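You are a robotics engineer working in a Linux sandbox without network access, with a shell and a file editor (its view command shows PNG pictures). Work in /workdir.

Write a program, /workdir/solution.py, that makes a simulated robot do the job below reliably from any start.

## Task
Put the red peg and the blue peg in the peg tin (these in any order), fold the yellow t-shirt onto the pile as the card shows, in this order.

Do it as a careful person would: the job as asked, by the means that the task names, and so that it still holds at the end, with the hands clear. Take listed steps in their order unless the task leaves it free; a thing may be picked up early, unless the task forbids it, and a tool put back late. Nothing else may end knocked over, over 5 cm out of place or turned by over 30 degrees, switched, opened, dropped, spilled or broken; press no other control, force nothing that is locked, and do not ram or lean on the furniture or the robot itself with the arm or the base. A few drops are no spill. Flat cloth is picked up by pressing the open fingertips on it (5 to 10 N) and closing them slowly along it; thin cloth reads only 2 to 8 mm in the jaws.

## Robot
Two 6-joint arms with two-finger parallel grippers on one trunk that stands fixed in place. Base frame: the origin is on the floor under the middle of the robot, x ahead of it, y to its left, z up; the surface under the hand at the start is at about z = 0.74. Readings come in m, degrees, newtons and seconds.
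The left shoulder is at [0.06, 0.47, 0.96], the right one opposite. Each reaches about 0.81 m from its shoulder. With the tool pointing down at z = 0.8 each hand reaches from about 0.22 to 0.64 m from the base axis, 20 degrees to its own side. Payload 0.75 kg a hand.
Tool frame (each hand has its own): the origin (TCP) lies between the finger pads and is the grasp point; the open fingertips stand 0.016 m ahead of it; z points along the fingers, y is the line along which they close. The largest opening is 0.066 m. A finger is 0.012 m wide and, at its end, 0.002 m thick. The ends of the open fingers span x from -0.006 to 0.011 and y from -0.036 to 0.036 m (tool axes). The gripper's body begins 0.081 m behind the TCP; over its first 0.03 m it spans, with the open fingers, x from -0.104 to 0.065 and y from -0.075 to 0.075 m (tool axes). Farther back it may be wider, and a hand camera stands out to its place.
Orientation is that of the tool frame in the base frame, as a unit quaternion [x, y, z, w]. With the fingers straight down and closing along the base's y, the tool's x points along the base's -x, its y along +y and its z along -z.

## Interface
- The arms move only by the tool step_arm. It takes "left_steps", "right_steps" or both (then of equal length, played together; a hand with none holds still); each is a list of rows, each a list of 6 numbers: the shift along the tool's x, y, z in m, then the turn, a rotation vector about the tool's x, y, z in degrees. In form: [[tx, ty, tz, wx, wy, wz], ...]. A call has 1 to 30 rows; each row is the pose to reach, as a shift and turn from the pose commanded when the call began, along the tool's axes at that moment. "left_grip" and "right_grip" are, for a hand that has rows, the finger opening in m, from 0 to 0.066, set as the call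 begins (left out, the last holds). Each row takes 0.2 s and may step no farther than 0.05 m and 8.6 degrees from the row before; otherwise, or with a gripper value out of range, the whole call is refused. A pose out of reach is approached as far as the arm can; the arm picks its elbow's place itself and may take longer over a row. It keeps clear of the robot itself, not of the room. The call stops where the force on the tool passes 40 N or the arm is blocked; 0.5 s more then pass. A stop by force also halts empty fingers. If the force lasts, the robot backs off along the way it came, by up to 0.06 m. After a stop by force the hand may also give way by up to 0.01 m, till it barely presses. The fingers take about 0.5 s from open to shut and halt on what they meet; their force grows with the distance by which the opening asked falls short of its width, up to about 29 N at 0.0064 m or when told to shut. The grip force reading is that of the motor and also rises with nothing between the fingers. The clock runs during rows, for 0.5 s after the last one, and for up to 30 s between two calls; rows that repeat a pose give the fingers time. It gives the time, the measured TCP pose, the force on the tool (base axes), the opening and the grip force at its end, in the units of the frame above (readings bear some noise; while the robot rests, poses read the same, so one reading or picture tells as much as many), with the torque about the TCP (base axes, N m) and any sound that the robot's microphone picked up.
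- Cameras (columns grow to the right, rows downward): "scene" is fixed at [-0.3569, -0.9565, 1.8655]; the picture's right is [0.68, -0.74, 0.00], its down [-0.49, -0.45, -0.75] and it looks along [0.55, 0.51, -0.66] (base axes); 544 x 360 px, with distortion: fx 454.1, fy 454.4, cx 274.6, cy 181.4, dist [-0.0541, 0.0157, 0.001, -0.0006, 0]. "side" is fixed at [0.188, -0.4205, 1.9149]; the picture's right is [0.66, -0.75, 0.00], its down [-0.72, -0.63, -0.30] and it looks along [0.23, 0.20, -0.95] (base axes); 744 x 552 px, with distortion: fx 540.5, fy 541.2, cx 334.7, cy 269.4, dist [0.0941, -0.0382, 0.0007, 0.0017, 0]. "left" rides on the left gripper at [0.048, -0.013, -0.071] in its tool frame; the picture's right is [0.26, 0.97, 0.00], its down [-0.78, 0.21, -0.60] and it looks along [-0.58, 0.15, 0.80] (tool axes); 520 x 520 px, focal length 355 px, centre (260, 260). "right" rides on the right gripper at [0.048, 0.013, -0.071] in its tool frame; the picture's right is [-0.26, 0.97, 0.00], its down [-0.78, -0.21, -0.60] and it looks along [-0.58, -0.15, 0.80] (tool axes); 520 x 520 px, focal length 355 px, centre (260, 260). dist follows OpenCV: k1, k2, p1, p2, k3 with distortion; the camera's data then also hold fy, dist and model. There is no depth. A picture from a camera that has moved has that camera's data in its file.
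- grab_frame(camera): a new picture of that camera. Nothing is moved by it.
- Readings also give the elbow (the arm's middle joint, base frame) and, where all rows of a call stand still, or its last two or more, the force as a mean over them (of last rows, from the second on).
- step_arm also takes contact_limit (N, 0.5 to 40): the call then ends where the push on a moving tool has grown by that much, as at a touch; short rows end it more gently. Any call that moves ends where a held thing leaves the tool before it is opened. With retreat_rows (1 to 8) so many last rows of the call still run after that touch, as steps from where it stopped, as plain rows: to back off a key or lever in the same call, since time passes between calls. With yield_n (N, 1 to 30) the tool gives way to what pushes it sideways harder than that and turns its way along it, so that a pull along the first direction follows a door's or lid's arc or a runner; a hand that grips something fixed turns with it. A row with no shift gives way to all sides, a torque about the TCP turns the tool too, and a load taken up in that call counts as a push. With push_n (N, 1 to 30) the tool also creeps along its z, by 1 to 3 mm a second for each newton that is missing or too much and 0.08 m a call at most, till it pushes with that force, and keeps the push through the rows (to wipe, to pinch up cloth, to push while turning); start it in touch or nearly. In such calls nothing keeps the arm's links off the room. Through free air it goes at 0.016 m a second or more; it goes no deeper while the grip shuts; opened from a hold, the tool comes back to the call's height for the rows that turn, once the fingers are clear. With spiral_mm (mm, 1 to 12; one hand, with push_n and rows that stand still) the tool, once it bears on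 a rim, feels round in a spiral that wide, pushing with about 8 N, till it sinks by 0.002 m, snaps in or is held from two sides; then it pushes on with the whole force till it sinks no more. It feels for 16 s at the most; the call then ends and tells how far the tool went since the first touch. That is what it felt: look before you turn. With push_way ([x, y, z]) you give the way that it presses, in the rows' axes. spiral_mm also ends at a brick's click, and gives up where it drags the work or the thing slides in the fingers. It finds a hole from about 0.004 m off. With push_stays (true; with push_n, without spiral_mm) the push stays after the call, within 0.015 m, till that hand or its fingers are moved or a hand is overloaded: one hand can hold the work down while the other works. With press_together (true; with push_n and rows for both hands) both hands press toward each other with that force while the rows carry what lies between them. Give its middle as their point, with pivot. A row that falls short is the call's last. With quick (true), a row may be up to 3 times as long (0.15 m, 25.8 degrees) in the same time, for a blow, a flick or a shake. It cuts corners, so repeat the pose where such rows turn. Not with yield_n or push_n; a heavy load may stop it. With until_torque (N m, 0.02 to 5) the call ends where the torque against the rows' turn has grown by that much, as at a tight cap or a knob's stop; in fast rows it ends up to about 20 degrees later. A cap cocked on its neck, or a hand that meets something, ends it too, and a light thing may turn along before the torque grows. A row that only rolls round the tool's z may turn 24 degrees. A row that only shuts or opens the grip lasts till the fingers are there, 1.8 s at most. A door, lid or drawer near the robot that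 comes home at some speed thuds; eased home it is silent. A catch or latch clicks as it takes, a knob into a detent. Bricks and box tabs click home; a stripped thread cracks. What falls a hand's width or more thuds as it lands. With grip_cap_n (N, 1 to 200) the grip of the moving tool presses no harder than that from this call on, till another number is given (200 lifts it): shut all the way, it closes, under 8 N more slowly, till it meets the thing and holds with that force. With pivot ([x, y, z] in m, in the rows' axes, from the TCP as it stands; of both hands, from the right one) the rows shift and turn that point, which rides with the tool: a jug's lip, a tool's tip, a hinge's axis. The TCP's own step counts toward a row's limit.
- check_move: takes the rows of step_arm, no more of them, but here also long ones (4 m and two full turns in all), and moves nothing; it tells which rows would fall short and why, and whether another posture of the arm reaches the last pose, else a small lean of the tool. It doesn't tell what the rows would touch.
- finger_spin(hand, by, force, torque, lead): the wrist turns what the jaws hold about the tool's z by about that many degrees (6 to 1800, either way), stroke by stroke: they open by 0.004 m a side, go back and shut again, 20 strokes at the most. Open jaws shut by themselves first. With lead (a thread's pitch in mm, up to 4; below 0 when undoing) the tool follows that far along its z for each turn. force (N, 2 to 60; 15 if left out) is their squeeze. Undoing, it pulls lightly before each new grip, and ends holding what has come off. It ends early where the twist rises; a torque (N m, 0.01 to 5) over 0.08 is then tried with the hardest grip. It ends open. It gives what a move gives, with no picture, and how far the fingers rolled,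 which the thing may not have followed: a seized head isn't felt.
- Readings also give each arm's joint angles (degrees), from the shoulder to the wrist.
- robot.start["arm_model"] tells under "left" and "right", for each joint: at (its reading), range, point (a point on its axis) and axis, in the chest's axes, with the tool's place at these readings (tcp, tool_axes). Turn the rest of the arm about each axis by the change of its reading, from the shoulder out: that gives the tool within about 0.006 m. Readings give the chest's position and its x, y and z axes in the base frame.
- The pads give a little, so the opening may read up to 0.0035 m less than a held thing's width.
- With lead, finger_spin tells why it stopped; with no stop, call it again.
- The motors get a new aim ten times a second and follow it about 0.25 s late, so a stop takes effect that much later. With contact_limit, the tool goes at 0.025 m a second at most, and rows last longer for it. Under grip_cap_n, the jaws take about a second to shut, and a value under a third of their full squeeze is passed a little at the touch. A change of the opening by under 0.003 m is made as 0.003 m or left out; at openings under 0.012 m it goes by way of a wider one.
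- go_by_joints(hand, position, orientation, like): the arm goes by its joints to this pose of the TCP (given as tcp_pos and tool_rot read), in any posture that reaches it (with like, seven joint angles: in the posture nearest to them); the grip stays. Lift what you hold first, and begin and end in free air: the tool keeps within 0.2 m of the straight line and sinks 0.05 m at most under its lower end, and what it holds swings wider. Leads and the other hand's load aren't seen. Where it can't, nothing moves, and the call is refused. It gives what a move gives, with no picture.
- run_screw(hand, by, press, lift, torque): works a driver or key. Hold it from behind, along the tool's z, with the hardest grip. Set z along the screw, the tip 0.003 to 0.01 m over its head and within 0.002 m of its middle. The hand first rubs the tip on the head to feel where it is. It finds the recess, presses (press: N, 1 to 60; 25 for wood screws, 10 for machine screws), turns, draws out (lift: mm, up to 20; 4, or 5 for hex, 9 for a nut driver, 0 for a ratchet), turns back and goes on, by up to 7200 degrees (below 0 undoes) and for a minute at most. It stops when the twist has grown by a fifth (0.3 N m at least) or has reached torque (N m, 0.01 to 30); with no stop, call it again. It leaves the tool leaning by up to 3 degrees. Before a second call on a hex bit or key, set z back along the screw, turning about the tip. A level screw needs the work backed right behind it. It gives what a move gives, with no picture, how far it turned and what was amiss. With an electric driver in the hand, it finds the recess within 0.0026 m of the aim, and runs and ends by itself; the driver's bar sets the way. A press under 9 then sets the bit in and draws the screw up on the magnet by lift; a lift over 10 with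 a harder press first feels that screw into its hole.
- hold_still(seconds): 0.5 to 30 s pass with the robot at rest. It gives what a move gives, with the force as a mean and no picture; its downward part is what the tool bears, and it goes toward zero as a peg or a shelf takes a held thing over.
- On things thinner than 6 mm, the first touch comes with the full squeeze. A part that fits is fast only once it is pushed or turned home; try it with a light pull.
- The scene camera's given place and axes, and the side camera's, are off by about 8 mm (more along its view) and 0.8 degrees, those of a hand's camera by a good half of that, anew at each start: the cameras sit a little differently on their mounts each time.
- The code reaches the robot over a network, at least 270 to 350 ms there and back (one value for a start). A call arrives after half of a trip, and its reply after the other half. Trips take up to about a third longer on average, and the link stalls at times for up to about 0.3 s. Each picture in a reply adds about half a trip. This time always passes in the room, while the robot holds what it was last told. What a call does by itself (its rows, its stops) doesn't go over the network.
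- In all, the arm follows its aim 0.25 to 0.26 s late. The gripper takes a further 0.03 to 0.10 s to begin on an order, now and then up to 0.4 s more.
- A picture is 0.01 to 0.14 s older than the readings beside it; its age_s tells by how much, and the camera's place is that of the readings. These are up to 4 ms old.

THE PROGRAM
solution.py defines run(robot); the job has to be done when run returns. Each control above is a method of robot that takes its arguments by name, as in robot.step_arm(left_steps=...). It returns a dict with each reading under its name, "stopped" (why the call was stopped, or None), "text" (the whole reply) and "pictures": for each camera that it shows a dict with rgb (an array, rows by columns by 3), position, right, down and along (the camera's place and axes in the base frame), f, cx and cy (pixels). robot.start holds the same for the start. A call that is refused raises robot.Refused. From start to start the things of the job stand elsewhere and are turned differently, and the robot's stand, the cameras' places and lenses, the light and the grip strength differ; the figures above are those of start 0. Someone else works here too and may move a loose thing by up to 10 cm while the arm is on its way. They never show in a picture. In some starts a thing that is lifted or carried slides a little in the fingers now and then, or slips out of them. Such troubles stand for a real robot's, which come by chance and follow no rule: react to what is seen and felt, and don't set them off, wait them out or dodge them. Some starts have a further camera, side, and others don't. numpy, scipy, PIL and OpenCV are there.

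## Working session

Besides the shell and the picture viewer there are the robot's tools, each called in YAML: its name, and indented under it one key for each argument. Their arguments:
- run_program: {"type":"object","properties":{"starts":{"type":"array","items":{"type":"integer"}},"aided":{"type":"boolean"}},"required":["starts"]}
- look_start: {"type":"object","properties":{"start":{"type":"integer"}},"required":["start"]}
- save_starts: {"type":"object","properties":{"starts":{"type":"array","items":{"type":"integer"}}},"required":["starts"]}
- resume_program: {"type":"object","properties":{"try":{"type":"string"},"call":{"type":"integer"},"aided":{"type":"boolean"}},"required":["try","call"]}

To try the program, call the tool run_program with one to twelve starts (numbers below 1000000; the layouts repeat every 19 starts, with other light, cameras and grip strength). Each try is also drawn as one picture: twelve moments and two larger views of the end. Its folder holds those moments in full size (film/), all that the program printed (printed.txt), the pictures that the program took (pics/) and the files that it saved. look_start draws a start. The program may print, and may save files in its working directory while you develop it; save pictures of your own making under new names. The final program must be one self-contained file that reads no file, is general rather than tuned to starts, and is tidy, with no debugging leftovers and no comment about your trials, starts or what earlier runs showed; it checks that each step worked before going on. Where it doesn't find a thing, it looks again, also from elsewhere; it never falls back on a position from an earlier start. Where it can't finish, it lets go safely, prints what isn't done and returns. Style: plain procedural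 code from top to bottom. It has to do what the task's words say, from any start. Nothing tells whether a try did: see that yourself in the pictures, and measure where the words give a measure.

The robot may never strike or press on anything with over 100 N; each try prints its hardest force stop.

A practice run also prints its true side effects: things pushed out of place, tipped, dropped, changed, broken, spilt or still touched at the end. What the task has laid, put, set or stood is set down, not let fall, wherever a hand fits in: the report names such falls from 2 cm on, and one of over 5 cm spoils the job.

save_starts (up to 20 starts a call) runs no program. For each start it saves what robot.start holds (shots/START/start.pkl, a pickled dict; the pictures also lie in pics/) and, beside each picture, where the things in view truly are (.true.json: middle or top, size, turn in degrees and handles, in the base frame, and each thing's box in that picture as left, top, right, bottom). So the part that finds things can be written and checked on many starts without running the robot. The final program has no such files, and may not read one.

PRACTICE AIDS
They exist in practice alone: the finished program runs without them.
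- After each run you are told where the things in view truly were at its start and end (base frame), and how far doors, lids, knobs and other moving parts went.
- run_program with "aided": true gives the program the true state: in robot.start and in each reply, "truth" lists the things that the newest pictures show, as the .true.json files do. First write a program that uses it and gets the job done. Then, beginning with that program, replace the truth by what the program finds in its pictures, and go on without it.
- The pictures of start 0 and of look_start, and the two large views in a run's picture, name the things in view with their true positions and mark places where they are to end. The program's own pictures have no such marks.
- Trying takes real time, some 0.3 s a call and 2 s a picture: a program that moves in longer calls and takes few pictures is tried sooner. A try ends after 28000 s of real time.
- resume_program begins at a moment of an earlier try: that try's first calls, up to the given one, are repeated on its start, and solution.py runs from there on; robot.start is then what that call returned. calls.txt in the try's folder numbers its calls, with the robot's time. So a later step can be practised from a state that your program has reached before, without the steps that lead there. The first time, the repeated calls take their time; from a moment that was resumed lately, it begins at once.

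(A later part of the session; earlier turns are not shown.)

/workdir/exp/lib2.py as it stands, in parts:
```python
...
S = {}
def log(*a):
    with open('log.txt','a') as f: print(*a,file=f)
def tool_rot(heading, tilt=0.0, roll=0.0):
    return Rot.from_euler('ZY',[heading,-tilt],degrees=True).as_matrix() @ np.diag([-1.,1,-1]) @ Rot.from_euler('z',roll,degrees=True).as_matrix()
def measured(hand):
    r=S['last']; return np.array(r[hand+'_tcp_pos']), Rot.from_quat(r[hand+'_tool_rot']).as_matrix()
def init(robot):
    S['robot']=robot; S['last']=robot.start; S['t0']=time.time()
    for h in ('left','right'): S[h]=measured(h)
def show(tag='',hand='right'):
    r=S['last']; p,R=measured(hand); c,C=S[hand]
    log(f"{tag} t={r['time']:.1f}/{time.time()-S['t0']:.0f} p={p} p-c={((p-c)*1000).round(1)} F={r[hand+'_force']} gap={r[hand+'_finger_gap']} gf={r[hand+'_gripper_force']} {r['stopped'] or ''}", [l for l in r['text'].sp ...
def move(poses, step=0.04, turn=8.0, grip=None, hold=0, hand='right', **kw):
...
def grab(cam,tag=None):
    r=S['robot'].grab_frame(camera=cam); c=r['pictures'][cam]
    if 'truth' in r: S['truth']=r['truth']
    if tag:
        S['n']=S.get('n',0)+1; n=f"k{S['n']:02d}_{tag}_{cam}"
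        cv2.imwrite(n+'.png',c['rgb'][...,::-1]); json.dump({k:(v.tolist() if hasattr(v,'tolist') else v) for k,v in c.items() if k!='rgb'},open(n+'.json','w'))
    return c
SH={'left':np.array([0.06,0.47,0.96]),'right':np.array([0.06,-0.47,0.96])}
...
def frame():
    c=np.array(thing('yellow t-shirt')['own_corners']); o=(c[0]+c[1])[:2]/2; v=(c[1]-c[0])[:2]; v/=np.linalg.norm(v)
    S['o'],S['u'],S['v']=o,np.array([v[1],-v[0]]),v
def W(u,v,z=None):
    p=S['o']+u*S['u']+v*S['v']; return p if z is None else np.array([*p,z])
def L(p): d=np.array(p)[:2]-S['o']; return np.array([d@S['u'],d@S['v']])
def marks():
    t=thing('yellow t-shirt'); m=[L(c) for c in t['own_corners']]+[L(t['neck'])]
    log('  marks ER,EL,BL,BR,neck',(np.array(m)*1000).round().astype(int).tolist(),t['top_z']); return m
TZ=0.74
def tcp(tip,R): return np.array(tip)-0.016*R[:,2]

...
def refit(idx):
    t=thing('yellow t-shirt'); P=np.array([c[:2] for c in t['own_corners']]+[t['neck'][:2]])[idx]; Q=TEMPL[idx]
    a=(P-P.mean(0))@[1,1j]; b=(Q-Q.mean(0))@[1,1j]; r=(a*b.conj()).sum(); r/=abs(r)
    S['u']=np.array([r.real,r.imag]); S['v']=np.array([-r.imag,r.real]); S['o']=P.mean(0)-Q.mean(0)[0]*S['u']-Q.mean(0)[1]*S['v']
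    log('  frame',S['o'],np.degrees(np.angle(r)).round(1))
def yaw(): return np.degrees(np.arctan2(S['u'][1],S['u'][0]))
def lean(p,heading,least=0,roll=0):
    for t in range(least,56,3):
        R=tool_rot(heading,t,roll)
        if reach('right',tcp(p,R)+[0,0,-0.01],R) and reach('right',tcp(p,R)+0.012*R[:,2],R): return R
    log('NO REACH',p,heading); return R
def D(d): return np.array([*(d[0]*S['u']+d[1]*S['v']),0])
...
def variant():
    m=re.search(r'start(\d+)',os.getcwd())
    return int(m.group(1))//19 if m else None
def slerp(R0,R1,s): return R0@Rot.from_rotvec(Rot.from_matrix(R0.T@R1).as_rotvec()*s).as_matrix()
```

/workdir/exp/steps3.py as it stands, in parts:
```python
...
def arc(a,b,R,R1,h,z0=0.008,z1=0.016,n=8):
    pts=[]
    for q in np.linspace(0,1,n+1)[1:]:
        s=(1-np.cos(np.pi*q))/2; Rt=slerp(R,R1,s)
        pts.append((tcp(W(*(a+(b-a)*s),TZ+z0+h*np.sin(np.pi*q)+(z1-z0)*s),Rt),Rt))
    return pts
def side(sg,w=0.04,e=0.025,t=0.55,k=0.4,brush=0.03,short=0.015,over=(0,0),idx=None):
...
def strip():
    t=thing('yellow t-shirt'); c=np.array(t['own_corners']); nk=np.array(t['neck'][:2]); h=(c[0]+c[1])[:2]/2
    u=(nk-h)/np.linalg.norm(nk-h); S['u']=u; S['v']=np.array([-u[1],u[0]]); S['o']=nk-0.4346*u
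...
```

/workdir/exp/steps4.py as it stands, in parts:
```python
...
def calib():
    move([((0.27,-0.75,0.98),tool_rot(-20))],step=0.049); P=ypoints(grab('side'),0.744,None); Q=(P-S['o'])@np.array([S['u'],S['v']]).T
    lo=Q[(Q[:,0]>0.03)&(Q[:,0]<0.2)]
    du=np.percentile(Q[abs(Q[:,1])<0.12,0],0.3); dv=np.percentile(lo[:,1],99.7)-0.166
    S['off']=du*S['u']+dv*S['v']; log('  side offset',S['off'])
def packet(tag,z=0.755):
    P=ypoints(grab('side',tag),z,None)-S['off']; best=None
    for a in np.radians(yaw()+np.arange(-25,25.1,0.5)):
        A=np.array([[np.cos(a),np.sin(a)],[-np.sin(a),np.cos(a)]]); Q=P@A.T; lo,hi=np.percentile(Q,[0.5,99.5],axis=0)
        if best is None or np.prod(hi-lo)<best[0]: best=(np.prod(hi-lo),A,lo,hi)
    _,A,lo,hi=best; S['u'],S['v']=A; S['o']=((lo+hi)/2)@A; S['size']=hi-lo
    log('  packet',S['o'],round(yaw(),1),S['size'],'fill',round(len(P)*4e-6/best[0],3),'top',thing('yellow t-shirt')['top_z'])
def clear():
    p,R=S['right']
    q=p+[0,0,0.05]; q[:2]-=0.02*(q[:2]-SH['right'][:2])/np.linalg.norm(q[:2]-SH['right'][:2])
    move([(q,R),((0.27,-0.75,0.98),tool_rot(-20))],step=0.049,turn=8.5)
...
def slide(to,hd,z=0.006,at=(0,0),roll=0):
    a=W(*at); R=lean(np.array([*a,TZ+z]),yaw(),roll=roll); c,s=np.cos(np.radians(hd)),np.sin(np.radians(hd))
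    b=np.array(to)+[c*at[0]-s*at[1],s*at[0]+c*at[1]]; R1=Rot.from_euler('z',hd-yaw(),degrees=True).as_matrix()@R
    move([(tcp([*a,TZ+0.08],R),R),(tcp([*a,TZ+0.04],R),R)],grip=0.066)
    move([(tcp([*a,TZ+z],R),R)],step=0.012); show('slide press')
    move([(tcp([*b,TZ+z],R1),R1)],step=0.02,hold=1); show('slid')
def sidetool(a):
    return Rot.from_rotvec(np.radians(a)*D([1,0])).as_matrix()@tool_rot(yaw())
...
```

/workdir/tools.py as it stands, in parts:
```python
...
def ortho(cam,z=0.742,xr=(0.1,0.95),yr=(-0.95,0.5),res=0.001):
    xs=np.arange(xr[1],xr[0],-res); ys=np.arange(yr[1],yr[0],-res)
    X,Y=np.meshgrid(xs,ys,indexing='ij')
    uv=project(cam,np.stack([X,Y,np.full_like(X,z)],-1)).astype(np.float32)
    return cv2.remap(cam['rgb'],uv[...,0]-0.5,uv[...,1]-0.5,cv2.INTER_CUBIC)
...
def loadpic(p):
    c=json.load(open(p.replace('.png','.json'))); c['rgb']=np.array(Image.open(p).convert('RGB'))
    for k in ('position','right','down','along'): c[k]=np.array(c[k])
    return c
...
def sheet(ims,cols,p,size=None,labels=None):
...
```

View /workdir/v/a.png

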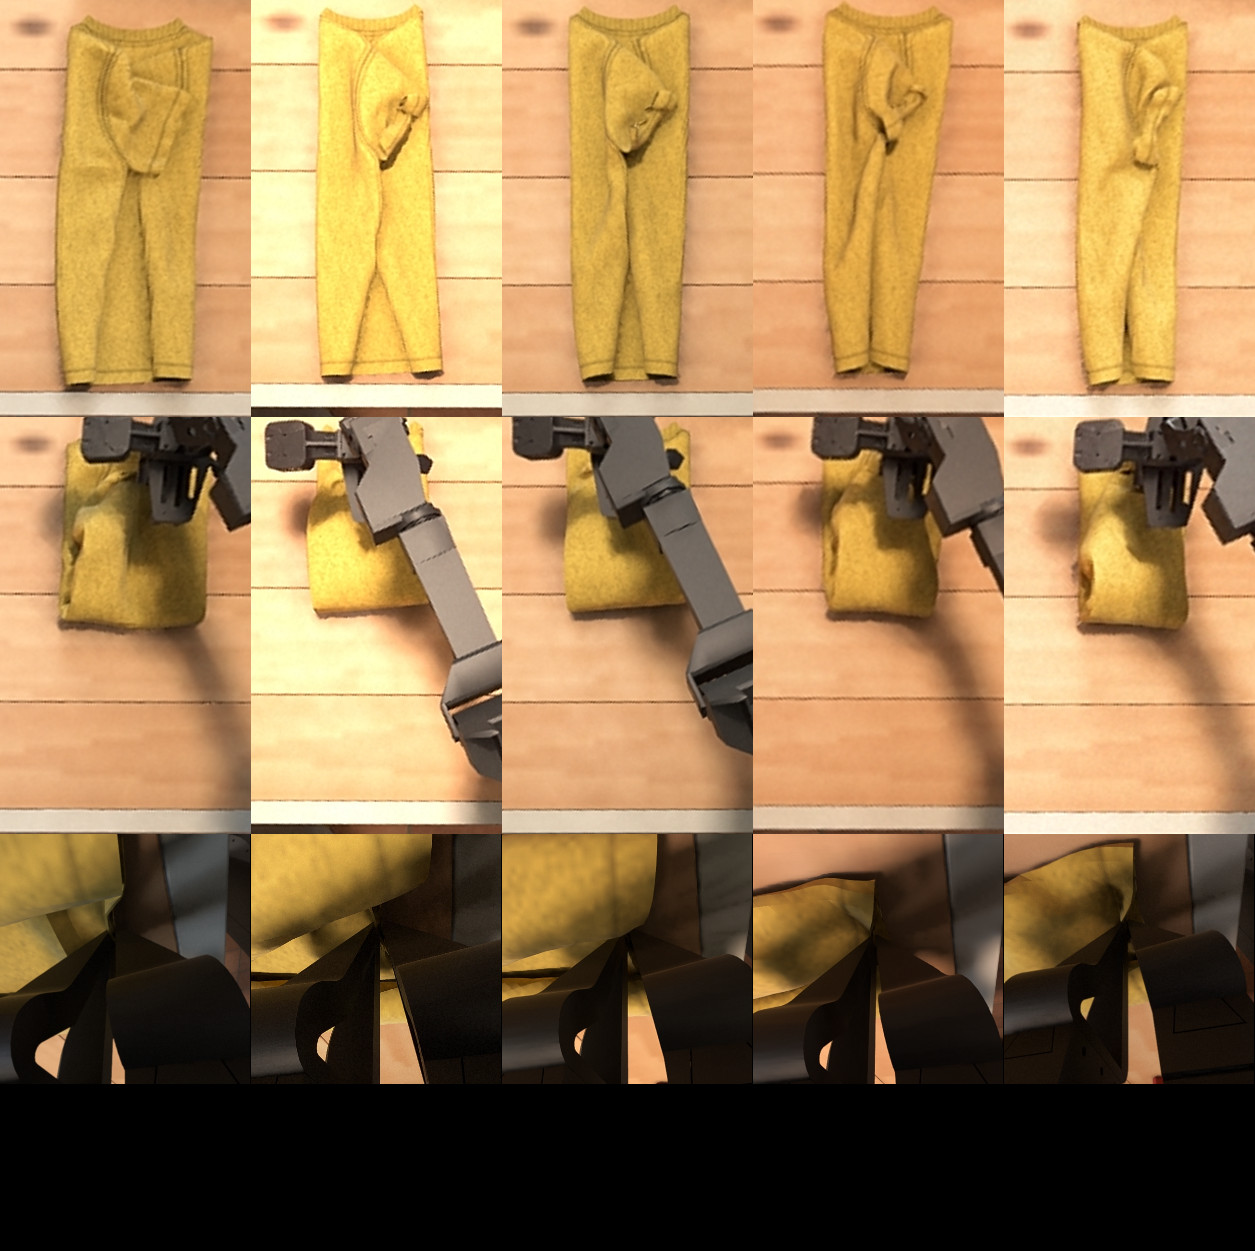

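```bash
cd /workdir
grep -h "offset" runs/008_start40/log.txt; head -20 runs/008_start40/calls.txt | tr '\n' ';'; echo; grep -h STOP runs/007_start21/log.txt runs/007_start78/log.txt runs/007_start116/log.txt | cut -c1-250
cat > exp/steps5.py <<'E'
def runno(): return int(re.search(r'runs/(\d+)',os.getcwd()).group(1))
def hemup(k=0.4,w=0.05,out=0.015,end=0.395,tilt=3,follow=0.8,step=0.03):
    R=tool_rot(yaw(),tilt,-90)
    e=edgepinch(W(0,0,TZ),D([1,0]),R,w=w,out=out,follow=follow,stages=(0.5,))
    b=np.array([end+0.025-e,0]); R1=lean(W(b[0]+0.03,0,TZ+0.03),yaw(),roll=-90)
    move(arc(np.array([e,0]),b,R,R1,k*0.19,z1=0.03,n=10),step=step); show('carried')
    move([(S['right'][0],R1),(S['right'][0]+D([0.03,0])+[0,0,0.008],R1)],step=0.012,grip=0.025); show('open')
def edgepinch(E,n,R,w=0.066,out=0.012,depth=0.007,follow=1.0,stages=(0.66,0.36)):
    y=R[:,1]*np.sign(-R[:,1]@n); cs=-y@n
    def at(g,s,dz): return tcp(E-n*out+n*s+[0,0,dz]-y*g/2,R)
    move([(at(w,0,0.07),R),(at(w,0,0.035),R)],grip=w); show('near')
    e=at(w,0,0)-measured('right')[0]; e[2]=0; e*=0.7
    move([(at(w,0,-depth)+e,R)],step=0.012,hold=1); show('press')
    for g in w*np.array(stages):
        move([(at(g,(w-g)*cs*follow,-depth)+e,R)],step=0.02,grip=float(g)); show('closing')
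    move([(at(0.008,(w-0.008)*cs*follow,-depth)+e,R)],step=0.02,grip=0.0,hold=2); show('pinch')
    return (w-0.008)*cs*follow-out
def limit():
    c,C=S['right']
    for y in (-0.1,-0.2,-0.3,-0.38):
        for tilt,roll in ((0,-90),(0,90),(10,-90),(10,90),(0,0),(0,-60),(0,60)):
            R=tool_rot(3,tilt,roll); P=[((0.35,y,0.8),tool_rot(0))]+[((x,y,0.755),R) for x in np.arange(0.30,0.14,-0.01)]
            rows=[[*map(float,C.T@(np.array(p)-c)),*map(float,np.degrees(Rot.from_matrix(C.T@Q).as_rotvec()))] for p,Q in P]
            log(y,tilt,roll,S['robot'].check_move(right_steps=rows)['text'][:330].replace('\n',' '))
E
cat exp/lib2.py exp/steps3.py exp/steps4.py exp/steps5.py > solution.py; cat >> solution.py <<'E'
def run(robot):
    init(robot); V=runno()-9; log(time.ctime(),V); S['right']=(np.array([0.27,-0.75,0.98]),tool_rot(-20)); strip(); S['off']=np.zeros(2)
    if V==0: limit()
    hemup(**[dict(),dict(k=0.7,w=0.04,out=0.012,tilt=6)][V]); clear(); packet('h'); log(time.ctime())
E
```

```text
  side offset [ 0.0142 -0.0089]
1 3.1 s step_arm;2 3.4 s grab_frame;3 7.2 s step_arm;4 9.7 s step_arm;5 11.5 s step_arm;6 15.9 s step_arm;7 17.9 s step_arm;8 18.2 s grab_frame;9 20.8 s step_arm;10 23.2 s step_arm;11 25.0 s step_arm;12 29.5 s step_arm;13 31.7 s step_arm;14 35.3 s step_arm;15 35.6 s grab_frame;16 39.8 s step_arm;17 42.2 s step_arm;18 43.7 s step_arm;19 48.3 s step_arm;20 50.1 s step_arm;
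STOP t=46.7/155 p=[ 0.2327 -0.2344  0.7631] p-c=[-21.9  -0.   15.1] F=[-2.1, -3.7, 4.0] gap=0.04 gf=0.1  ["right hand out of reach, approached as far as the arm can: row 2 (row 2: the arm would meet the robot's body; short by 0.006 m and 0.0 degrees)
STOP t=57.7/175 p=[ 0.6254 -0.2387  0.7863] p-c=[-22.2   8.8  -7.7] F=[-16.4, -5.4, 1.8] gap=0.02 gf=0.0  ['right hand out of reach, approached as far as the arm can: row 2 (row 2: joint 2 at its end (1 is at the shoulder); short by 0.005 m and 0.0 d
STOP t=5.1/13 p=[ 0.289  -0.3966  0.7574] p-c=[  7.  -12.9   9.6] F=[1.4, 1.2, 7.7] gap=0.0399 gf=0.3 stopped in row 7 (right hand): the force on the tool passed its limit at 46 N (the readings are from after the stop); the commanded pose is now the 
STOP t=82.7/287 p=[ 0.2344 -0.2632  0.7637] p-c=[-19.5  -9.2  15.7] F=[-3.1, -4.3, 4.1] gap=0.0399 gf=0.0  ["right hand out of reach, approached as far as the arm can: row 2 (row 2: the arm would meet the robot's body; short by 0.008 m and 0.0 degree
STOP t=94.4/305 p=[ 0.6324 -0.2299  0.7861] p-c=[-14.4   5.   -7.8] F=[-15.9, -6.9, 1.5] gap=0.0199 gf=0.0  ['right hand out of reach, approached as far as the arm can: row 3 (row 3: joint 2 at its end (1 is at the shoulder); short by 0.004 m and 0.0
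STOP t=139.2/532 p=[ 0.2498 -0.6275  0.8087] p-c=[20.9  1.6 -7.6] F=[-2.6, 2.0, 1.5] gap=0.022 gf=0.0 stopped in row 6 (right hand): the arm was blocked (arm near the robot's body); the commanded pose is now the measured one 
STOP t=46.5/179 p=[ 0.2118 -0.3347  0.838 ] p-c=[   7.8 -105.1   70. ] F=[4.8, 4.7, -4.1] gap=0.0401 gf=0.1 stopped in row 15 (right hand): the arm was blocked (arm near the robot's body); the commanded pose is now the measured one 
STOP t=48.2/180 p=[ 0.2081 -0.3189  0.828 ] p-c=[   9.6 -163.    80. ] F=[-4.4, -5.4, 0.9] gap=0.0401 gf=0.2  ["right hand out of reach, approached as far as the arm can: row 4 (row 4: the arm would meet the robot's body; short by 0.005 m and 1.0 deg
STOP t=101.5/436 p=[ 0.2638 -0.6268  0.81  ] p-c=[34.9  2.3 -6.3] F=[2.4, -4.2, -4.8] gap=0.022 gf=0.1  ["right hand out of reach, approached as far as the arm can: row 3 (row 3: the arm would meet the robot's body; short by 0.006 m and 0.0 degrees)"
```

```bash
cd /workdir; sed -i "s/S\['off'\]=np.zeros(2)/S['off']=np.array([0.0142,-0.0089])/" solution.py
```

```text
(no output)
```

resume_program:
  try: "008_start40"
  call: 15
  aided: true

```text
start 40: the program ran to its end; ended at 65 s after 36 calls; force stops 0; side effects: none; picture: runs/009_start40/film.png
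truly, at the start (base frame, m): red peg middle [0.291, 0.068, 0.748], turned -33.0 degrees; wash tin top [0.445, 0.12, 0.744], turned -90.0 degrees; blue peg middle [0.454, 0.281, 0.748], turned 5.0 degrees; yellow t-shirt middle [0.481, -0.229, 0.742], its own corners (two of the hem, then the upper outer ends) [[0.259, -0.408, 0.742], [0.241, -0.075, 0.742], [0.583, 0.029, 0.743], [0.609, -0.476, 0.743]], the middle of its top edge [0.684, -0.219, 0.742], 100% lying open; peg tin middle [0.445, 0.12, 0.757], turned -90.0 degrees
truly, at the end (base frame, m): red peg middle [0.291, 0.068, 0.748], turned -33.0 degrees; wash tin top [0.445, 0.12, 0.744], turned -90.0 degrees; blue peg middle [0.454, 0.281, 0.748], turned 5.0 degrees; yellow t-shirt middle [0.563, -0.229, 0.754], its own corners (two of the hem, then the upper outer ends) [[0.679, -0.286, 0.757], [0.609, -0.226, 0.769], [0.594, -0.272, 0.749], [0.58, -0.236, 0.756]], the middle of its top edge [0.671, -0.227, 0.742], 25% lying open; peg tin middle [0.445, 0.12, 0.757], turned -90.0 degrees; folded blue t-shirt middle [0.379, -0.636, 0.771], turned -93.0 degrees; folded green t-shirt middle [0.389, -0.636, 0.75], turned -96.0 degrees
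```

resume_program:
  try: "008_start40"
  call: 15
  aided: true

```text
start 40: the program ran to its end; ended at 56 s after 8 calls; force stops 1, the hardest at 44 N; side effects: none; picture: runs/010_start40/film.png
truly, at the start (base frame, m): red peg middle [0.291, 0.068, 0.748], turned -33.0 degrees; wash tin top [0.445, 0.12, 0.744], turned -90.0 degrees; blue peg middle [0.454, 0.281, 0.748], turned 5.0 degrees; yellow t-shirt middle [0.481, -0.229, 0.742], its own corners (two of the hem, then the upper outer ends) [[0.259, -0.408, 0.742], [0.241, -0.075, 0.742], [0.583, 0.029, 0.743], [0.609, -0.476, 0.743]], the middle of its top edge [0.684, -0.219, 0.742], 100% lying open; peg tin middle [0.445, 0.12, 0.757], turned -90.0 degrees
truly, at the end (base frame, m): red peg middle [0.291, 0.068, 0.748], turned -33.0 degrees; wash tin top [0.445, 0.12, 0.744], turned -90.0 degrees; blue peg middle [0.454, 0.281, 0.748], turned 5.0 degrees; yellow t-shirt middle [0.565, -0.228, 0.756], its own corners (two of the hem, then the upper outer ends) [[0.55, -0.202, 0.765], [0.622, -0.24, 0.766], [0.605, -0.269, 0.749], [0.59, -0.235, 0.755]], the middle of its top edge [0.682, -0.225, 0.742], 25% lying open; peg tin middle [0.445, 0.12, 0.757], turned -90.0 degrees; folded blue t-shirt middle [0.379, -0.636, 0.771], turned -93.0 degrees; folded green t-shirt middle [0.389, -0.636, 0.75], turned -96.0 degrees
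```

```bash
cd /workdir; sed -n '1,8p;16,18p' runs/009_start40/log.txt | cut -c1-330; tail -n 9 runs/009_start40/log.txt | cut -c1-200; cut -c1-260 runs/010_start40/log.txt; python - <<'E'
from tools import *
ims=[ortho(loadpic(glob.glob(f'runs/{n:03d}_start40/k*h_side.png')[0]),xr=(0.4,0.75),yr=(-0.39,-0.09),res=0.0008) for n in (9,10)]
sheet(ims,2,'v/a.png')
E
```

```text
Sun Dec 27 03:39:35 2026 0
-0.1 0 -90 right hand would fall short: row 8, 9, 10, 11, 12, 13, 14, 15, 16, 17 (row 8: the arm would meet the robot's body; short by 0.011 m and 0.0 degrees; no clear posture reaches the last pose from here)
-0.1 0 90 right hand would fall short: row 8, 9, 10, 11, 12, 13, 14, 15, 16, 17 (row 8: the arm would meet the robot's body; short by 0.011 m and 0.0 degrees; no clear posture reaches the last pose from here)
-0.1 10 -90 right hand would fall short: row 6, 7, 8, 9, 10, 11, 12, 13, 14, 15, 16, 17 (row 6: the arm would meet the robot's body; short by 0.005 m and 0.0 degrees; no clear posture reaches the last pose from here)
-0.1 10 90 right hand would fall short: row 6, 7, 8, 9, 10, 11, 12, 13, 14, 15, 16, 17 (row 6: the arm would meet the robot's body; short by 0.005 m and 0.0 degrees; no clear posture reaches the last pose from here)
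-0.1 0 0 right hand would fall short: row 9, 10, 11, 12, 13, 14, 15, 16, 17 (row 9: the arm would meet the robot's body; short by 0.004 m and 0.0 degrees; no clear posture reaches the last pose from here)
-0.1 0 -60 right hand would fall short: row 8, 9, 10, 11, 12, 13, 14, 15, 16, 17 (row 8: the arm would meet the robot's body; short by 0.007 m and 0.0 degrees; no clear posture reaches the last pose from here)
-0.1 0 60 right hand would fall short: row 8, 9, 10, 11, 12, 13, 14, 15, 16, 17 (row 8: the arm would meet the robot's body; short by 0.005 m and 0.0 degrees; no clear posture reaches the last pose from here)
-0.3 0 -90 right hand would fall short: row 8, 9, 10, 11, 12, 13, 14, 15, 16, 17 (row 8: the arm would meet the robot's body; short by 0.012 m and 0.0 degrees; no clear posture reaches the last pose from here)
-0.3 0 90 right hand would fall short: row 8, 9, 10, 11, 12, 13, 14, 15, 16, 17 (row 8: the arm would meet the robot's body; short by 0.012 m and 0.0 degrees; no clear posture reaches the last pose from here)
-0.3 10 -90 right hand would fall short: row 6, 7, 8, 9, 10, 11, 12, 13, 14, 15, 16, 17 (row 6: the arm would meet the robot's body; short by 0.006 m and 0.0 degrees; no clear posture reaches the last pose from here)
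-0.38 0 60 right hand would fall short: row 8, 9, 10, 11, 12, 13, 14, 15, 16, 17 (row 8: the arm would meet the robot's body; short by 0.006 m and 0.0 degrees; no clear posture reaches the last pose f
near t=48.3/16 p=[ 0.2649 -0.2345  0.7939] p-c=[ 1.3 -0.3  1.6] F=[-4.2, -3.6, 3.3] gap=0.0499 gf=0.0  
press t=50.2/20 p=[ 0.2673 -0.2316  0.7578] p-c=[4.5 2.3 7.5] F=[-1.4, -2.9, 19.1] gap=0.0502 gf=0.6  
closing t=51.2/25 p=[ 0.2702 -0.2279  0.7573] p-c=[-0.1  5.8  7.7] F=[-8.4, -5.1, 20.6] gap=0.0247 gf=0.1  
pinch t=52.6/31 p=[ 0.2766 -0.2281  0.7581] p-c=[1.2 5.5 8.9] F=[-7.6, -6.0, 20.1] gap=0.0034 gf=33.3  
carried t=57.2/50 p=[ 0.6452 -0.2217  0.7845] p-c=[-4.1  3.2 -0.1] F=[-12.9, -6.6, 2.8] gap=0.0031 gf=33.0  
open t=59.9/60 p=[ 0.6774 -0.2219  0.7931] p-c=[-1.9  2.3  0.5] F=[-18.2, -8.7, 2.8] gap=0.0251 gf=0.0  
  packet [ 0.5689 -0.2231] -0.1 [0.2061 0.172 ] fill 0.965 top 0.796
Sun Dec 27 03:40:39 2026
Sun Dec 27 03:41:03 2026 1
near t=39.6/2 p=[ 0.2616 -0.2348  0.7946] p-c=[ 0.9 -0.6  1.6] F=[-3.8, -3.2, 2.9] gap=0.0398 gf=0.0  
press t=41.4/5 p=[ 0.264  -0.2319  0.7587] p-c=[3.9 1.9 7.7] F=[-3.6, -4.5, 22.0] gap=0.0403 gf=0.9  
STOP t=42.6/9 p=[ 0.2553 -0.2313  0.7575] p-c=[-10.8   2.4   7.5] F=[-0.1, 1.2, 6.6] gap=0.0224 gf=6.6 stopped in row 1 (right hand): the force on the tool passed its limit at 44 N (the readings are from after the stop) (hand on the robot's body); the commande
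closing t=42.6/9 p=[ 0.2553 -0.2313  0.7575] p-c=[0. 0. 0.] F=[-0.1, 1.2, 6.6] gap=0.0224 gf=6.6 stopped in row 1 (right hand): the force on the tool passed its limit at 44 N (the readings are from after the stop) (hand on the robot's body); the commanded pose
pinch t=44.0/15 p=[ 0.2666 -0.2278  0.7581] p-c=[-3.1  5.8  8.8] F=[-9.2, -6.1, 26.6] gap=0.0022 gf=33.3  
carried t=49.1/41 p=[ 0.6485 -0.2225  0.7794] p-c=[-5.2  2.3 -4.9] F=[-10.0, -5.2, 3.2] gap=0.0022 gf=33.0  
open t=51.8/58 p=[ 0.6806 -0.2232  0.7892] p-c=[-3.1  0.9 -3.1] F=[-17.2, -8.3, 3.0] gap=0.0251 gf=0.0  
  packet [ 0.5743 -0.2259] -1.1 [0.205  0.1727] fill 0.969 top 0.793
Sun Dec 27 03:42:08 2026
```

View /workdir/v/a.png

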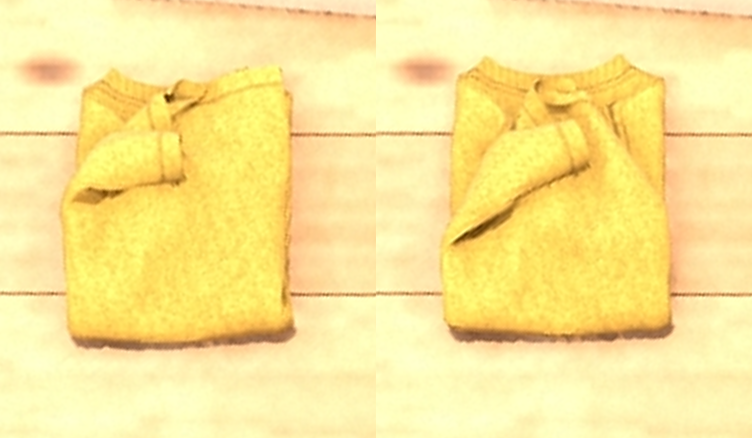

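```bash
cd /workdir
cat > exp/steps6.py <<'E'
def preload(p,F=7.0):
    r=np.linalg.norm(np.array(p)[:2]-SH['right'][:2]); return F*r*r/210
def edgepinch(E,n,R,w=0.066,out=0.012,F=7.0,follow=1.0,stages=(0.66,0.36)):
    y=R[:,1]*np.sign(-R[:,1]@n); cs=-y@n; depth=preload(E,F)
    def at(g,s,dz): return tcp(E-n*out+n*s+[0,0,dz]-y*g/2,R)
    move([(at(w,0,0.07),R),(at(w,0,0.035),R)],grip=w); show('near')
    e=at(w,0,0)-measured('right')[0]; e[2]=0; e*=0.7
    move([(at(w,0,-depth)+e,R)],step=0.012,hold=1); show('press')
    for g in w*np.array(stages):
        move([(at(g,(w-g)*cs*follow,-depth)+e,R)],step=0.02,grip=float(g)); show('closing')
    move([(at(0.008,(w-0.008)*cs*follow,-depth)+e,R)],step=0.02,grip=0.0,hold=2); show('pinch')
    return (w-0.008)*cs*follow-out
def hemup(k=0.4,w=0.05,out=0.012,end=0.385,tilt=1,follow=0.8,step=0.03,quick=False,back=0.0):
    R=tool_rot(yaw(),tilt,-90)
    e=edgepinch(W(0,0,TZ+0.001),D([1,0]),R,w=w,out=out,follow=follow,stages=(0.5,))
    b=np.array([end+0.025-e,0]); R1=lean(W(b[0]+0.03,0,TZ+0.03),yaw(),roll=-90)
    if quick: move(arc(np.array([e,0]),b,R,R1,k*0.19,z1=0.035,n=4),step=0.15,turn=25,quick=True)
    else: move(arc(np.array([e,0]),b,R,R1,k*0.19,z1=0.03,n=10),step=step)
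    show('carried')
    move([(S['right'][0],R1),(S['right'][0]+D([0.03,0])+[0,0,0.008],R1)],step=0.012,grip=0.025); show('open')
def rollover(pile,a0=-20,a1=35,w=0.066,h=0.14,follow=0.7,over=0.10,du=0.0,extra=0.035,high=0.0):
    hw=S['size'][1]/2; R=sidetool(a0)
    e=edgepinch(W(du,hw,TZ+0.001),D([0,-1]),R,w=w,follow=follow,F=8)
    v0=hw-e; vm=-hw-(2*hw-e)*0.75; up,vp=L(pile[:2]); pts=[]; R1=sidetool(a1)
    for q in np.linspace(0,1,9)[1:]:
        s=(1-np.cos(np.pi*q*0.75))/(1-np.cos(np.pi*0.75)); Rt=slerp(R,R1,q)
        z=h*np.sin(np.pi*q*0.75) if q<0.67 else h+(over-h)*(q-0.67)/0.33
        pts.append((tcp(W(du,v0+(vm-v0)*s,TZ+0.005+z),Rt),Rt))
    end=vp-hw+e-extra
    pts+=[(tcp(W(du+up/2,vp+0.05,TZ+over),R1),R1),(tcp(W(du+up,vp-0.02,TZ+over-0.008+high/2),R1),R1)]
    if high: pts+=[(tcp(W(du+up,end,TZ+0.06+high),R1),R1)]
    pts+=[(tcp(W(du+up,end,TZ+0.06),R1),R1)]
    move(pts,step=0.03); show('dragged'); grab('scene','dragged')
    p=S['right'][0]
    move([(p,R1),(p+D([0,-e-0.015])+[0,0,0.01],R1)],step=0.012,grip=0.035); show('open')
def away(tag):
    p,R=S['right']
    move([(p+[0,0,0.08],R),((0.47,-0.08,0.93),tool_rot(0))],step=0.049,turn=8.5); grab('side',tag); grab('scene',tag); marks()
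E
cat exp/lib2.py exp/steps3.py exp/steps4.py exp/steps6.py > solution.py; cat >> solution.py <<'E'
def run(robot):
    init(robot); V=variant(); frame(); calib()
    for sg in (-1,1):
        side(sg,over=([0.012,0.024][V%2],0),short=0.02)
        if sg<0: grab('side'); refit([1,2,4])
    grab('side'); strip(); slide(S['o']+[0.03,0],yaw(),z=0.0,at=(0.2,0))
    clear(); packet('a'); S['o']=S['o']-S['u']*S['size'][0]/2; pile=(0.379,-0.637,-3)
    hemup(**[dict(k=0.15),dict(k=0.28),dict(k=0.4,quick=True),dict(k=0.7,quick=True),dict(k=0.28,w=0.066),dict(k=1.0)][V//2]); clear(); packet('h')
    slide((pile[0]+0.0,pile[1]+0.39),pile[2],z=0.006); clear(); packet('s')
    P=dict(du=[0,0.02,0.04][V%3],**[dict(),dict(extra=0.06),dict(high=0.05,over=0.12),dict(over=0.075,h=0.16,a1=44)][V%4])
    rollover(pile,**P); away('z')
E
```

```text
(no output)
```

run_program:
  starts: [2,21,40,59,78,97,116,135,154,173,192,211]
  aided: true

```text
start 2: the program ran to its end; ended at 104 s after 43 calls; force stops 0; side effects: none; picture: runs/011_start2/film.png
truly, at the start (base frame, m): red peg middle [0.291, 0.068, 0.748], turned -33.0 degrees; wash tin top [0.445, 0.12, 0.744], turned -90.0 degrees; blue peg middle [0.454, 0.281, 0.748], turned 5.0 degrees; yellow t-shirt middle [0.481, -0.23, 0.742], its own corners (two of the hem, then the upper outer ends) [[0.259, -0.408, 0.742], [0.241, -0.076, 0.742], [0.583, 0.028, 0.743], [0.609, -0.476, 0.743]], the middle of its top edge [0.684, -0.219, 0.742], 100% lying open; peg tin middle [0.445, 0.12, 0.757], turned -90.0 degrees
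truly, at the end (base frame, m): red peg middle [0.291, 0.068, 0.748], turned -33.0 degrees; wash tin top [0.445, 0.12, 0.744], turned -90.0 degrees; blue peg middle [0.454, 0.281, 0.748], turned 5.0 degrees; yellow t-shirt middle [0.372, -0.65, 0.796], its own corners (two of the hem, then the upper outer ends) [[0.476, -0.589, 0.789], [0.399, -0.696, 0.79], [0.416, -0.606, 0.786], [0.408, -0.691, 0.808]], the middle of its top edge [0.469, -0.648, 0.783], 28% lying open; peg tin middle [0.445, 0.12, 0.757], turned -90.0 degrees

start 21: the program ran to its end; ended at 103 s after 43 calls; force stops 0; side effects: none; picture: runs/011_start21/film.png
truly, at the start (base frame, m): red peg middle [0.291, 0.068, 0.748], turned -33.0 degrees; wash tin top [0.445, 0.12, 0.744], turned -90.0 degrees; blue peg middle [0.454, 0.281, 0.748], turned 5.0 degrees; yellow t-shirt middle [0.481, -0.229, 0.742], its own corners (two of the hem, then the upper outer ends) [[0.259, -0.408, 0.742], [0.241, -0.075, 0.742], [0.583, 0.029, 0.743], [0.609, -0.476, 0.743]], the middle of its top edge [0.684, -0.219, 0.742], 100% lying open; peg tin middle [0.445, 0.12, 0.757], turned -90.0 degrees
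truly, at the end (base frame, m): red peg middle [0.291, 0.068, 0.748], turned -33.0 degrees; wash tin top [0.445, 0.12, 0.744], turned -90.0 degrees; blue peg middle [0.454, 0.281, 0.748], turned 5.0 degrees; yellow t-shirt middle [0.385, -0.677, 0.796], its own corners (two of the hem, then the upper outer ends) [[0.496, -0.63, 0.786], [0.433, -0.732, 0.791], [0.429, -0.635, 0.799], [0.422, -0.693, 0.794]], the middle of its top edge [0.488, -0.677, 0.788], 26% lying open; peg tin middle [0.445, 0.12, 0.757], turned -90.0 degrees

start 40: the program ran to its end; ended at 105 s after 43 calls; force stops 0; side effects: none; picture: runs/011_start40/film.png
truly, at the start (base frame, m): red peg middle [0.291, 0.068, 0.748], turned -33.0 degrees; wash tin top [0.445, 0.12, 0.744], turned -90.0 degrees; blue peg middle [0.454, 0.281, 0.748], turned 5.0 degrees; yellow t-shirt middle [0.481, -0.229, 0.742], its own corners (two of the hem, then the upper outer ends) [[0.259, -0.408, 0.742], [0.241, -0.075, 0.742], [0.583, 0.029, 0.743], [0.609, -0.476, 0.743]], the middle of its top edge [0.684, -0.219, 0.742], 100% lying open; peg tin middle [0.445, 0.12, 0.757], turned -90.0 degrees
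truly, at the end (base frame, m): red peg middle [0.291, 0.068, 0.748], turned -33.0 degrees; wash tin top [0.445, 0.12, 0.744], turned -90.0 degrees; blue peg middle [0.454, 0.281, 0.748], turned 5.0 degrees; yellow t-shirt middle [0.385, -0.658, 0.796], its own corners (two of the hem, then the upper outer ends) [[0.512, -0.603, 0.788], [0.438, -0.737, 0.753], [0.424, -0.645, 0.787], [0.403, -0.691, 0.791]], the middle of its top edge [0.485, -0.672, 0.792], 26% lying open; peg tin middle [0.445, 0.12, 0.757], turned -90.0 degrees

start 59: the program ran to its end; ended at 103 s after 43 calls; force stops 0; side effects: none; picture: runs/011_start59/film.png
truly, at the start (base frame, m): red peg middle [0.291, 0.068, 0.748], turned -33.0 degrees; wash tin top [0.445, 0.12, 0.744], turned -90.0 degrees; blue peg middle [0.454, 0.281, 0.748], turned 5.0 degrees; yellow t-shirt middle [0.481, -0.229, 0.742], its own corners (two of the hem, then the upper outer ends) [[0.259, -0.408, 0.742], [0.241, -0.075, 0.742], [0.583, 0.029, 0.743], [0.609, -0.476, 0.743]], the middle of its top edge [0.684, -0.219, 0.742], 100% lying open; peg tin middle [0.445, 0.12, 0.757], turned -90.0 degrees
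truly, at the end (base frame, m): red peg middle [0.291, 0.068, 0.748], turned -33.0 degrees; wash tin top [0.445, 0.12, 0.744], turned -90.0 degrees; blue peg middle [0.454, 0.281, 0.748], turned 5.0 degrees; yellow t-shirt middle [0.375, -0.659, 0.796], its own corners (two of the hem, then the upper outer ends) [[0.487, -0.596, 0.789], [0.415, -0.719, 0.787], [0.418, -0.614, 0.79], [0.41, -0.67, 0.794]], the middle of its top edge [0.474, -0.653, 0.787], 27% lying open; peg tin middle [0.445, 0.12, 0.757], turned -90.0 degrees

start 78: the program ran to its end; ended at 100 s after 43 calls; force stops 0; side effects: none; picture: runs/011_start78/film.png
truly, at the start (base frame, m): red peg middle [0.291, 0.068, 0.748], turned -33.0 degrees; wash tin top [0.445, 0.12, 0.744], turned -90.0 degrees; blue peg middle [0.454, 0.281, 0.748], turned 5.0 degrees; yellow t-shirt middle [0.481, -0.23, 0.742], its own corners (two of the hem, then the upper outer ends) [[0.259, -0.408, 0.742], [0.241, -0.076, 0.742], [0.583, 0.028, 0.743], [0.609, -0.476, 0.743]], the middle of its top edge [0.684, -0.219, 0.742], 100% lying open; peg tin middle [0.445, 0.12, 0.757], turned -90.0 degrees
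truly, at the end (base frame, m): red peg middle [0.291, 0.068, 0.748], turned -33.0 degrees; wash tin top [0.445, 0.12, 0.744], turned -90.0 degrees; blue peg middle [0.454, 0.281, 0.748], turned 5.0 degrees; yellow t-shirt middle [0.381, -0.653, 0.796], its own corners (two of the hem, then the upper outer ends) [[0.512, -0.607, 0.784], [0.47, -0.701, 0.793], [0.407, -0.604, 0.802], [0.396, -0.677, 0.79]], the middle of its top edge [0.48, -0.662, 0.796], 26% lying open; peg tin middle [0.445, 0.12, 0.757], turned -90.0 degrees

start 97: the program ran to its end; ended at 102 s after 43 calls; force stops 0; side effects: none; picture: runs/011_start97/film.png
truly, at the start (base frame, m): red peg middle [0.291, 0.068, 0.748], turned -33.0 degrees; wash tin top [0.445, 0.12, 0.744], turned -90.0 degrees; blue peg middle [0.454, 0.281, 0.748], turned 5.0 degrees; yellow t-shirt middle [0.481, -0.23, 0.742], its own corners (two of the hem, then the upper outer ends) [[0.259, -0.408, 0.742], [0.241, -0.076, 0.742], [0.583, 0.028, 0.743], [0.609, -0.476, 0.743]], the middle of its top edge [0.684, -0.219, 0.742], 100% lying open; peg tin middle [0.445, 0.12, 0.757], turned -90.0 degrees
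truly, at the end (base frame, m): red peg middle [0.291, 0.068, 0.748], turned -33.0 degrees; wash tin top [0.445, 0.12, 0.744], turned -90.0 degrees; blue peg middle [0.454, 0.281, 0.748], turned 5.0 degrees; yellow t-shirt middle [0.395, -0.674, 0.796], its own corners (two of the hem, then the upper outer ends) [[0.507, -0.661, 0.779], [0.4, -0.703, 0.787], [0.447, -0.639, 0.802], [0.418, -0.699, 0.792]], the middle of its top edge [0.492, -0.7, 0.798], 25% lying open; peg tin middle [0.445, 0.12, 0.757], turned -90.0 degrees

start 116: the program ran to its end; ended at 100 s after 43 calls; force stops 0; side effects: none; picture: runs/011_start116/film.png
truly, at the start (base frame, m): red peg middle [0.291, 0.068, 0.748], turned -33.0 degrees; wash tin top [0.445, 0.12, 0.744], turned -90.0 degrees; blue peg middle [0.454, 0.281, 0.748], turned 5.0 degrees; yellow t-shirt middle [0.481, -0.23, 0.742], its own corners (two of the hem, then the upper outer ends) [[0.259, -0.408, 0.742], [0.241, -0.076, 0.742], [0.583, 0.028, 0.743], [0.609, -0.476, 0.743]], the middle of its top edge [0.684, -0.219, 0.742], 100% lying open; peg tin middle [0.445, 0.12, 0.757], turned -90.0 degrees
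truly, at the end (base frame, m): red peg middle [0.291, 0.068, 0.748], turned -33.0 degrees; wash tin top [0.445, 0.12, 0.744], turned -90.0 degrees; blue peg middle [0.454, 0.281, 0.748], turned 5.0 degrees; yellow t-shirt middle [0.373, -0.656, 0.795], its own corners (two of the hem, then the upper outer ends) [[0.486, -0.54, 0.797], [0.428, -0.69, 0.786], [0.409, -0.643, 0.786], [0.398, -0.656, 0.797]], the middle of its top edge [0.471, -0.639, 0.796], 29% lying open; peg tin middle [0.445, 0.12, 0.757], turned -90.0 degrees

start 135: the program ran to its end; ended at 99 s after 43 calls; force stops 0; side effects: none; picture: runs/011_start135/film.png
truly, at the start (base frame, m): red peg middle [0.291, 0.068, 0.748], turned -33.0 degrees; wash tin top [0.445, 0.12, 0.744], turned -90.0 degrees; blue peg middle [0.454, 0.281, 0.748], turned 5.0 degrees; yellow t-shirt middle [0.481, -0.23, 0.742], its own corners (two of the hem, then the upper outer ends) [[0.259, -0.408, 0.742], [0.241, -0.076, 0.742], [0.583, 0.028, 0.743], [0.609, -0.476, 0.743]], the middle of its top edge [0.684, -0.219, 0.742], 100% lying open; peg tin middle [0.445, 0.12, 0.757], turned -90.0 degrees
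truly, at the end (base frame, m): red peg middle [0.291, 0.068, 0.748], turned -33.0 degrees; wash tin top [0.445, 0.12, 0.744], turned -90.0 degrees; blue peg middle [0.454, 0.281, 0.748], turned 5.0 degrees; yellow t-shirt middle [0.39, -0.654, 0.795], its own corners (two of the hem, then the upper outer ends) [[0.502, -0.623, 0.788], [0.439, -0.674, 0.788], [0.442, -0.614, 0.793], [0.425, -0.687, 0.796]], the middle of its top edge [0.491, -0.664, 0.79], 26% lying open; peg tin middle [0.445, 0.12, 0.757], turned -90.0 degrees

start 154: the program ran to its end; ended at 108 s after 43 calls; force stops 0; side effects: none; picture: runs/011_start154/film.png
truly, at the start (base frame, m): red peg middle [0.291, 0.068, 0.748], turned -33.0 degrees; wash tin top [0.445, 0.12, 0.744], turned -90.0 degrees; blue peg middle [0.454, 0.281, 0.748], turned 5.0 degrees; yellow t-shirt middle [0.481, -0.23, 0.742], its own corners (two of the hem, then the upper outer ends) [[0.259, -0.408, 0.742], [0.241, -0.076, 0.742], [0.583, 0.028, 0.743], [0.609, -0.476, 0.743]], the middle of its top edge [0.684, -0.219, 0.742], 100% lying open; peg tin middle [0.445, 0.12, 0.757], turned -90.0 degrees
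truly, at the end (base frame, m): red peg middle [0.291, 0.068, 0.748], turned -33.0 degrees; wash tin top [0.445, 0.12, 0.744], turned -90.0 degrees; blue peg middle [0.454, 0.281, 0.748], turned 5.0 degrees; yellow t-shirt middle [0.392, -0.64, 0.796], its own corners (two of the hem, then the upper outer ends) [[0.522, -0.588, 0.782], [0.426, -0.699, 0.783], [0.431, -0.62, 0.786], [0.402, -0.682, 0.796]], the middle of its top edge [0.491, -0.66, 0.792], 26% lying open; peg tin middle [0.445, 0.12, 0.757], turned -90.0 degrees

start 173: the program ran to its end; ended at 102 s after 43 calls; force stops 0; side effects: none; picture: runs/011_start173/film.png
truly, at the start (base frame, m): red peg middle [0.291, 0.068, 0.748], turned -33.0 degrees; wash tin top [0.445, 0.12, 0.744], turned -90.0 degrees; blue peg middle [0.454, 0.281, 0.748], turned 5.0 degrees; yellow t-shirt middle [0.481, -0.23, 0.742], its own corners (two of the hem, then the upper outer ends) [[0.259, -0.408, 0.742], [0.241, -0.076, 0.742], [0.583, 0.028, 0.743], [0.609, -0.476, 0.743]], the middle of its top edge [0.684, -0.219, 0.742], 100% lying open; peg tin middle [0.445, 0.12, 0.757], turned -90.0 degrees
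truly, at the end (base frame, m): red peg middle [0.291, 0.068, 0.748], turned -33.0 degrees; wash tin top [0.445, 0.12, 0.744], turned -90.0 degrees; blue peg middle [0.454, 0.281, 0.748], turned 5.0 degrees; yellow t-shirt middle [0.376, -0.669, 0.796], its own corners (two of the hem, then the upper outer ends) [[0.504, -0.606, 0.792], [0.405, -0.667, 0.789], [0.409, -0.641, 0.791], [0.403, -0.692, 0.804]], the middle of its top edge [0.465, -0.667, 0.795], 27% lying open; peg tin middle [0.445, 0.12, 0.757], turned -90.0 degrees

start 192: the program ran to its end; ended at 101 s after 43 calls; force stops 0; side effects: none; picture: runs/011_start192/film.png
truly, at the start (base frame, m): red peg middle [0.291, 0.068, 0.748], turned -33.0 degrees; wash tin top [0.445, 0.12, 0.744], turned -90.0 degrees; blue peg middle [0.454, 0.281, 0.748], turned 5.0 degrees; yellow t-shirt middle [0.481, -0.23, 0.742], its own corners (two of the hem, then the upper outer ends) [[0.259, -0.408, 0.742], [0.241, -0.076, 0.742], [0.583, 0.028, 0.743], [0.609, -0.476, 0.743]], the middle of its top edge [0.684, -0.219, 0.742], 100% lying open; peg tin middle [0.445, 0.12, 0.757], turned -90.0 degrees
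truly, at the end (base frame, m): red peg middle [0.291, 0.068, 0.748], turned -33.0 degrees; wash tin top [0.445, 0.12, 0.744], turned -90.0 degrees; blue peg middle [0.454, 0.281, 0.748], turned 5.0 degrees; yellow t-shirt middle [0.378, -0.674, 0.79], its own corners (two of the hem, then the upper outer ends) [[0.512, -0.598, 0.799], [0.489, -0.736, 0.788], [0.396, -0.626, 0.787], [0.399, -0.69, 0.79]], the middle of its top edge [0.475, -0.673, 0.801], 27% lying open; peg tin middle [0.445, 0.12, 0.757], turned -90.0 degrees

start 211: the program ran to its end; ended at 102 s after 43 calls; force stops 0; side effects: none; picture: runs/011_start211/film.png
truly, at the start (base frame, m): red peg middle [0.291, 0.068, 0.748], turned -33.0 degrees; wash tin top [0.445, 0.12, 0.744], turned -90.0 degrees; blue peg middle [0.454, 0.281, 0.748], turned 5.0 degrees; yellow t-shirt middle [0.481, -0.23, 0.742], its own corners (two of the hem, then the upper outer ends) [[0.259, -0.408, 0.742], [0.241, -0.076, 0.742], [0.583, 0.028, 0.743], [0.609, -0.476, 0.743]], the middle of its top edge [0.684, -0.219, 0.742], 100% lying open; peg tin middle [0.445, 0.12, 0.757], turned -90.0 degrees
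truly, at the end (base frame, m): red peg middle [0.291, 0.068, 0.748], turned -33.0 degrees; wash tin top [0.445, 0.12, 0.744], turned -90.0 degrees; blue peg middle [0.454, 0.281, 0.748], turned 5.0 degrees; yellow t-shirt middle [0.393, -0.641, 0.793], its own corners (two of the hem, then the upper outer ends) [[0.523, -0.613, 0.773], [0.49, -0.712, 0.786], [0.434, -0.604, 0.787], [0.416, -0.658, 0.791]], the middle of its top edge [0.48, -0.674, 0.799], 28% lying open; peg tin middle [0.445, 0.12, 0.757], turned -90.0 degrees
```

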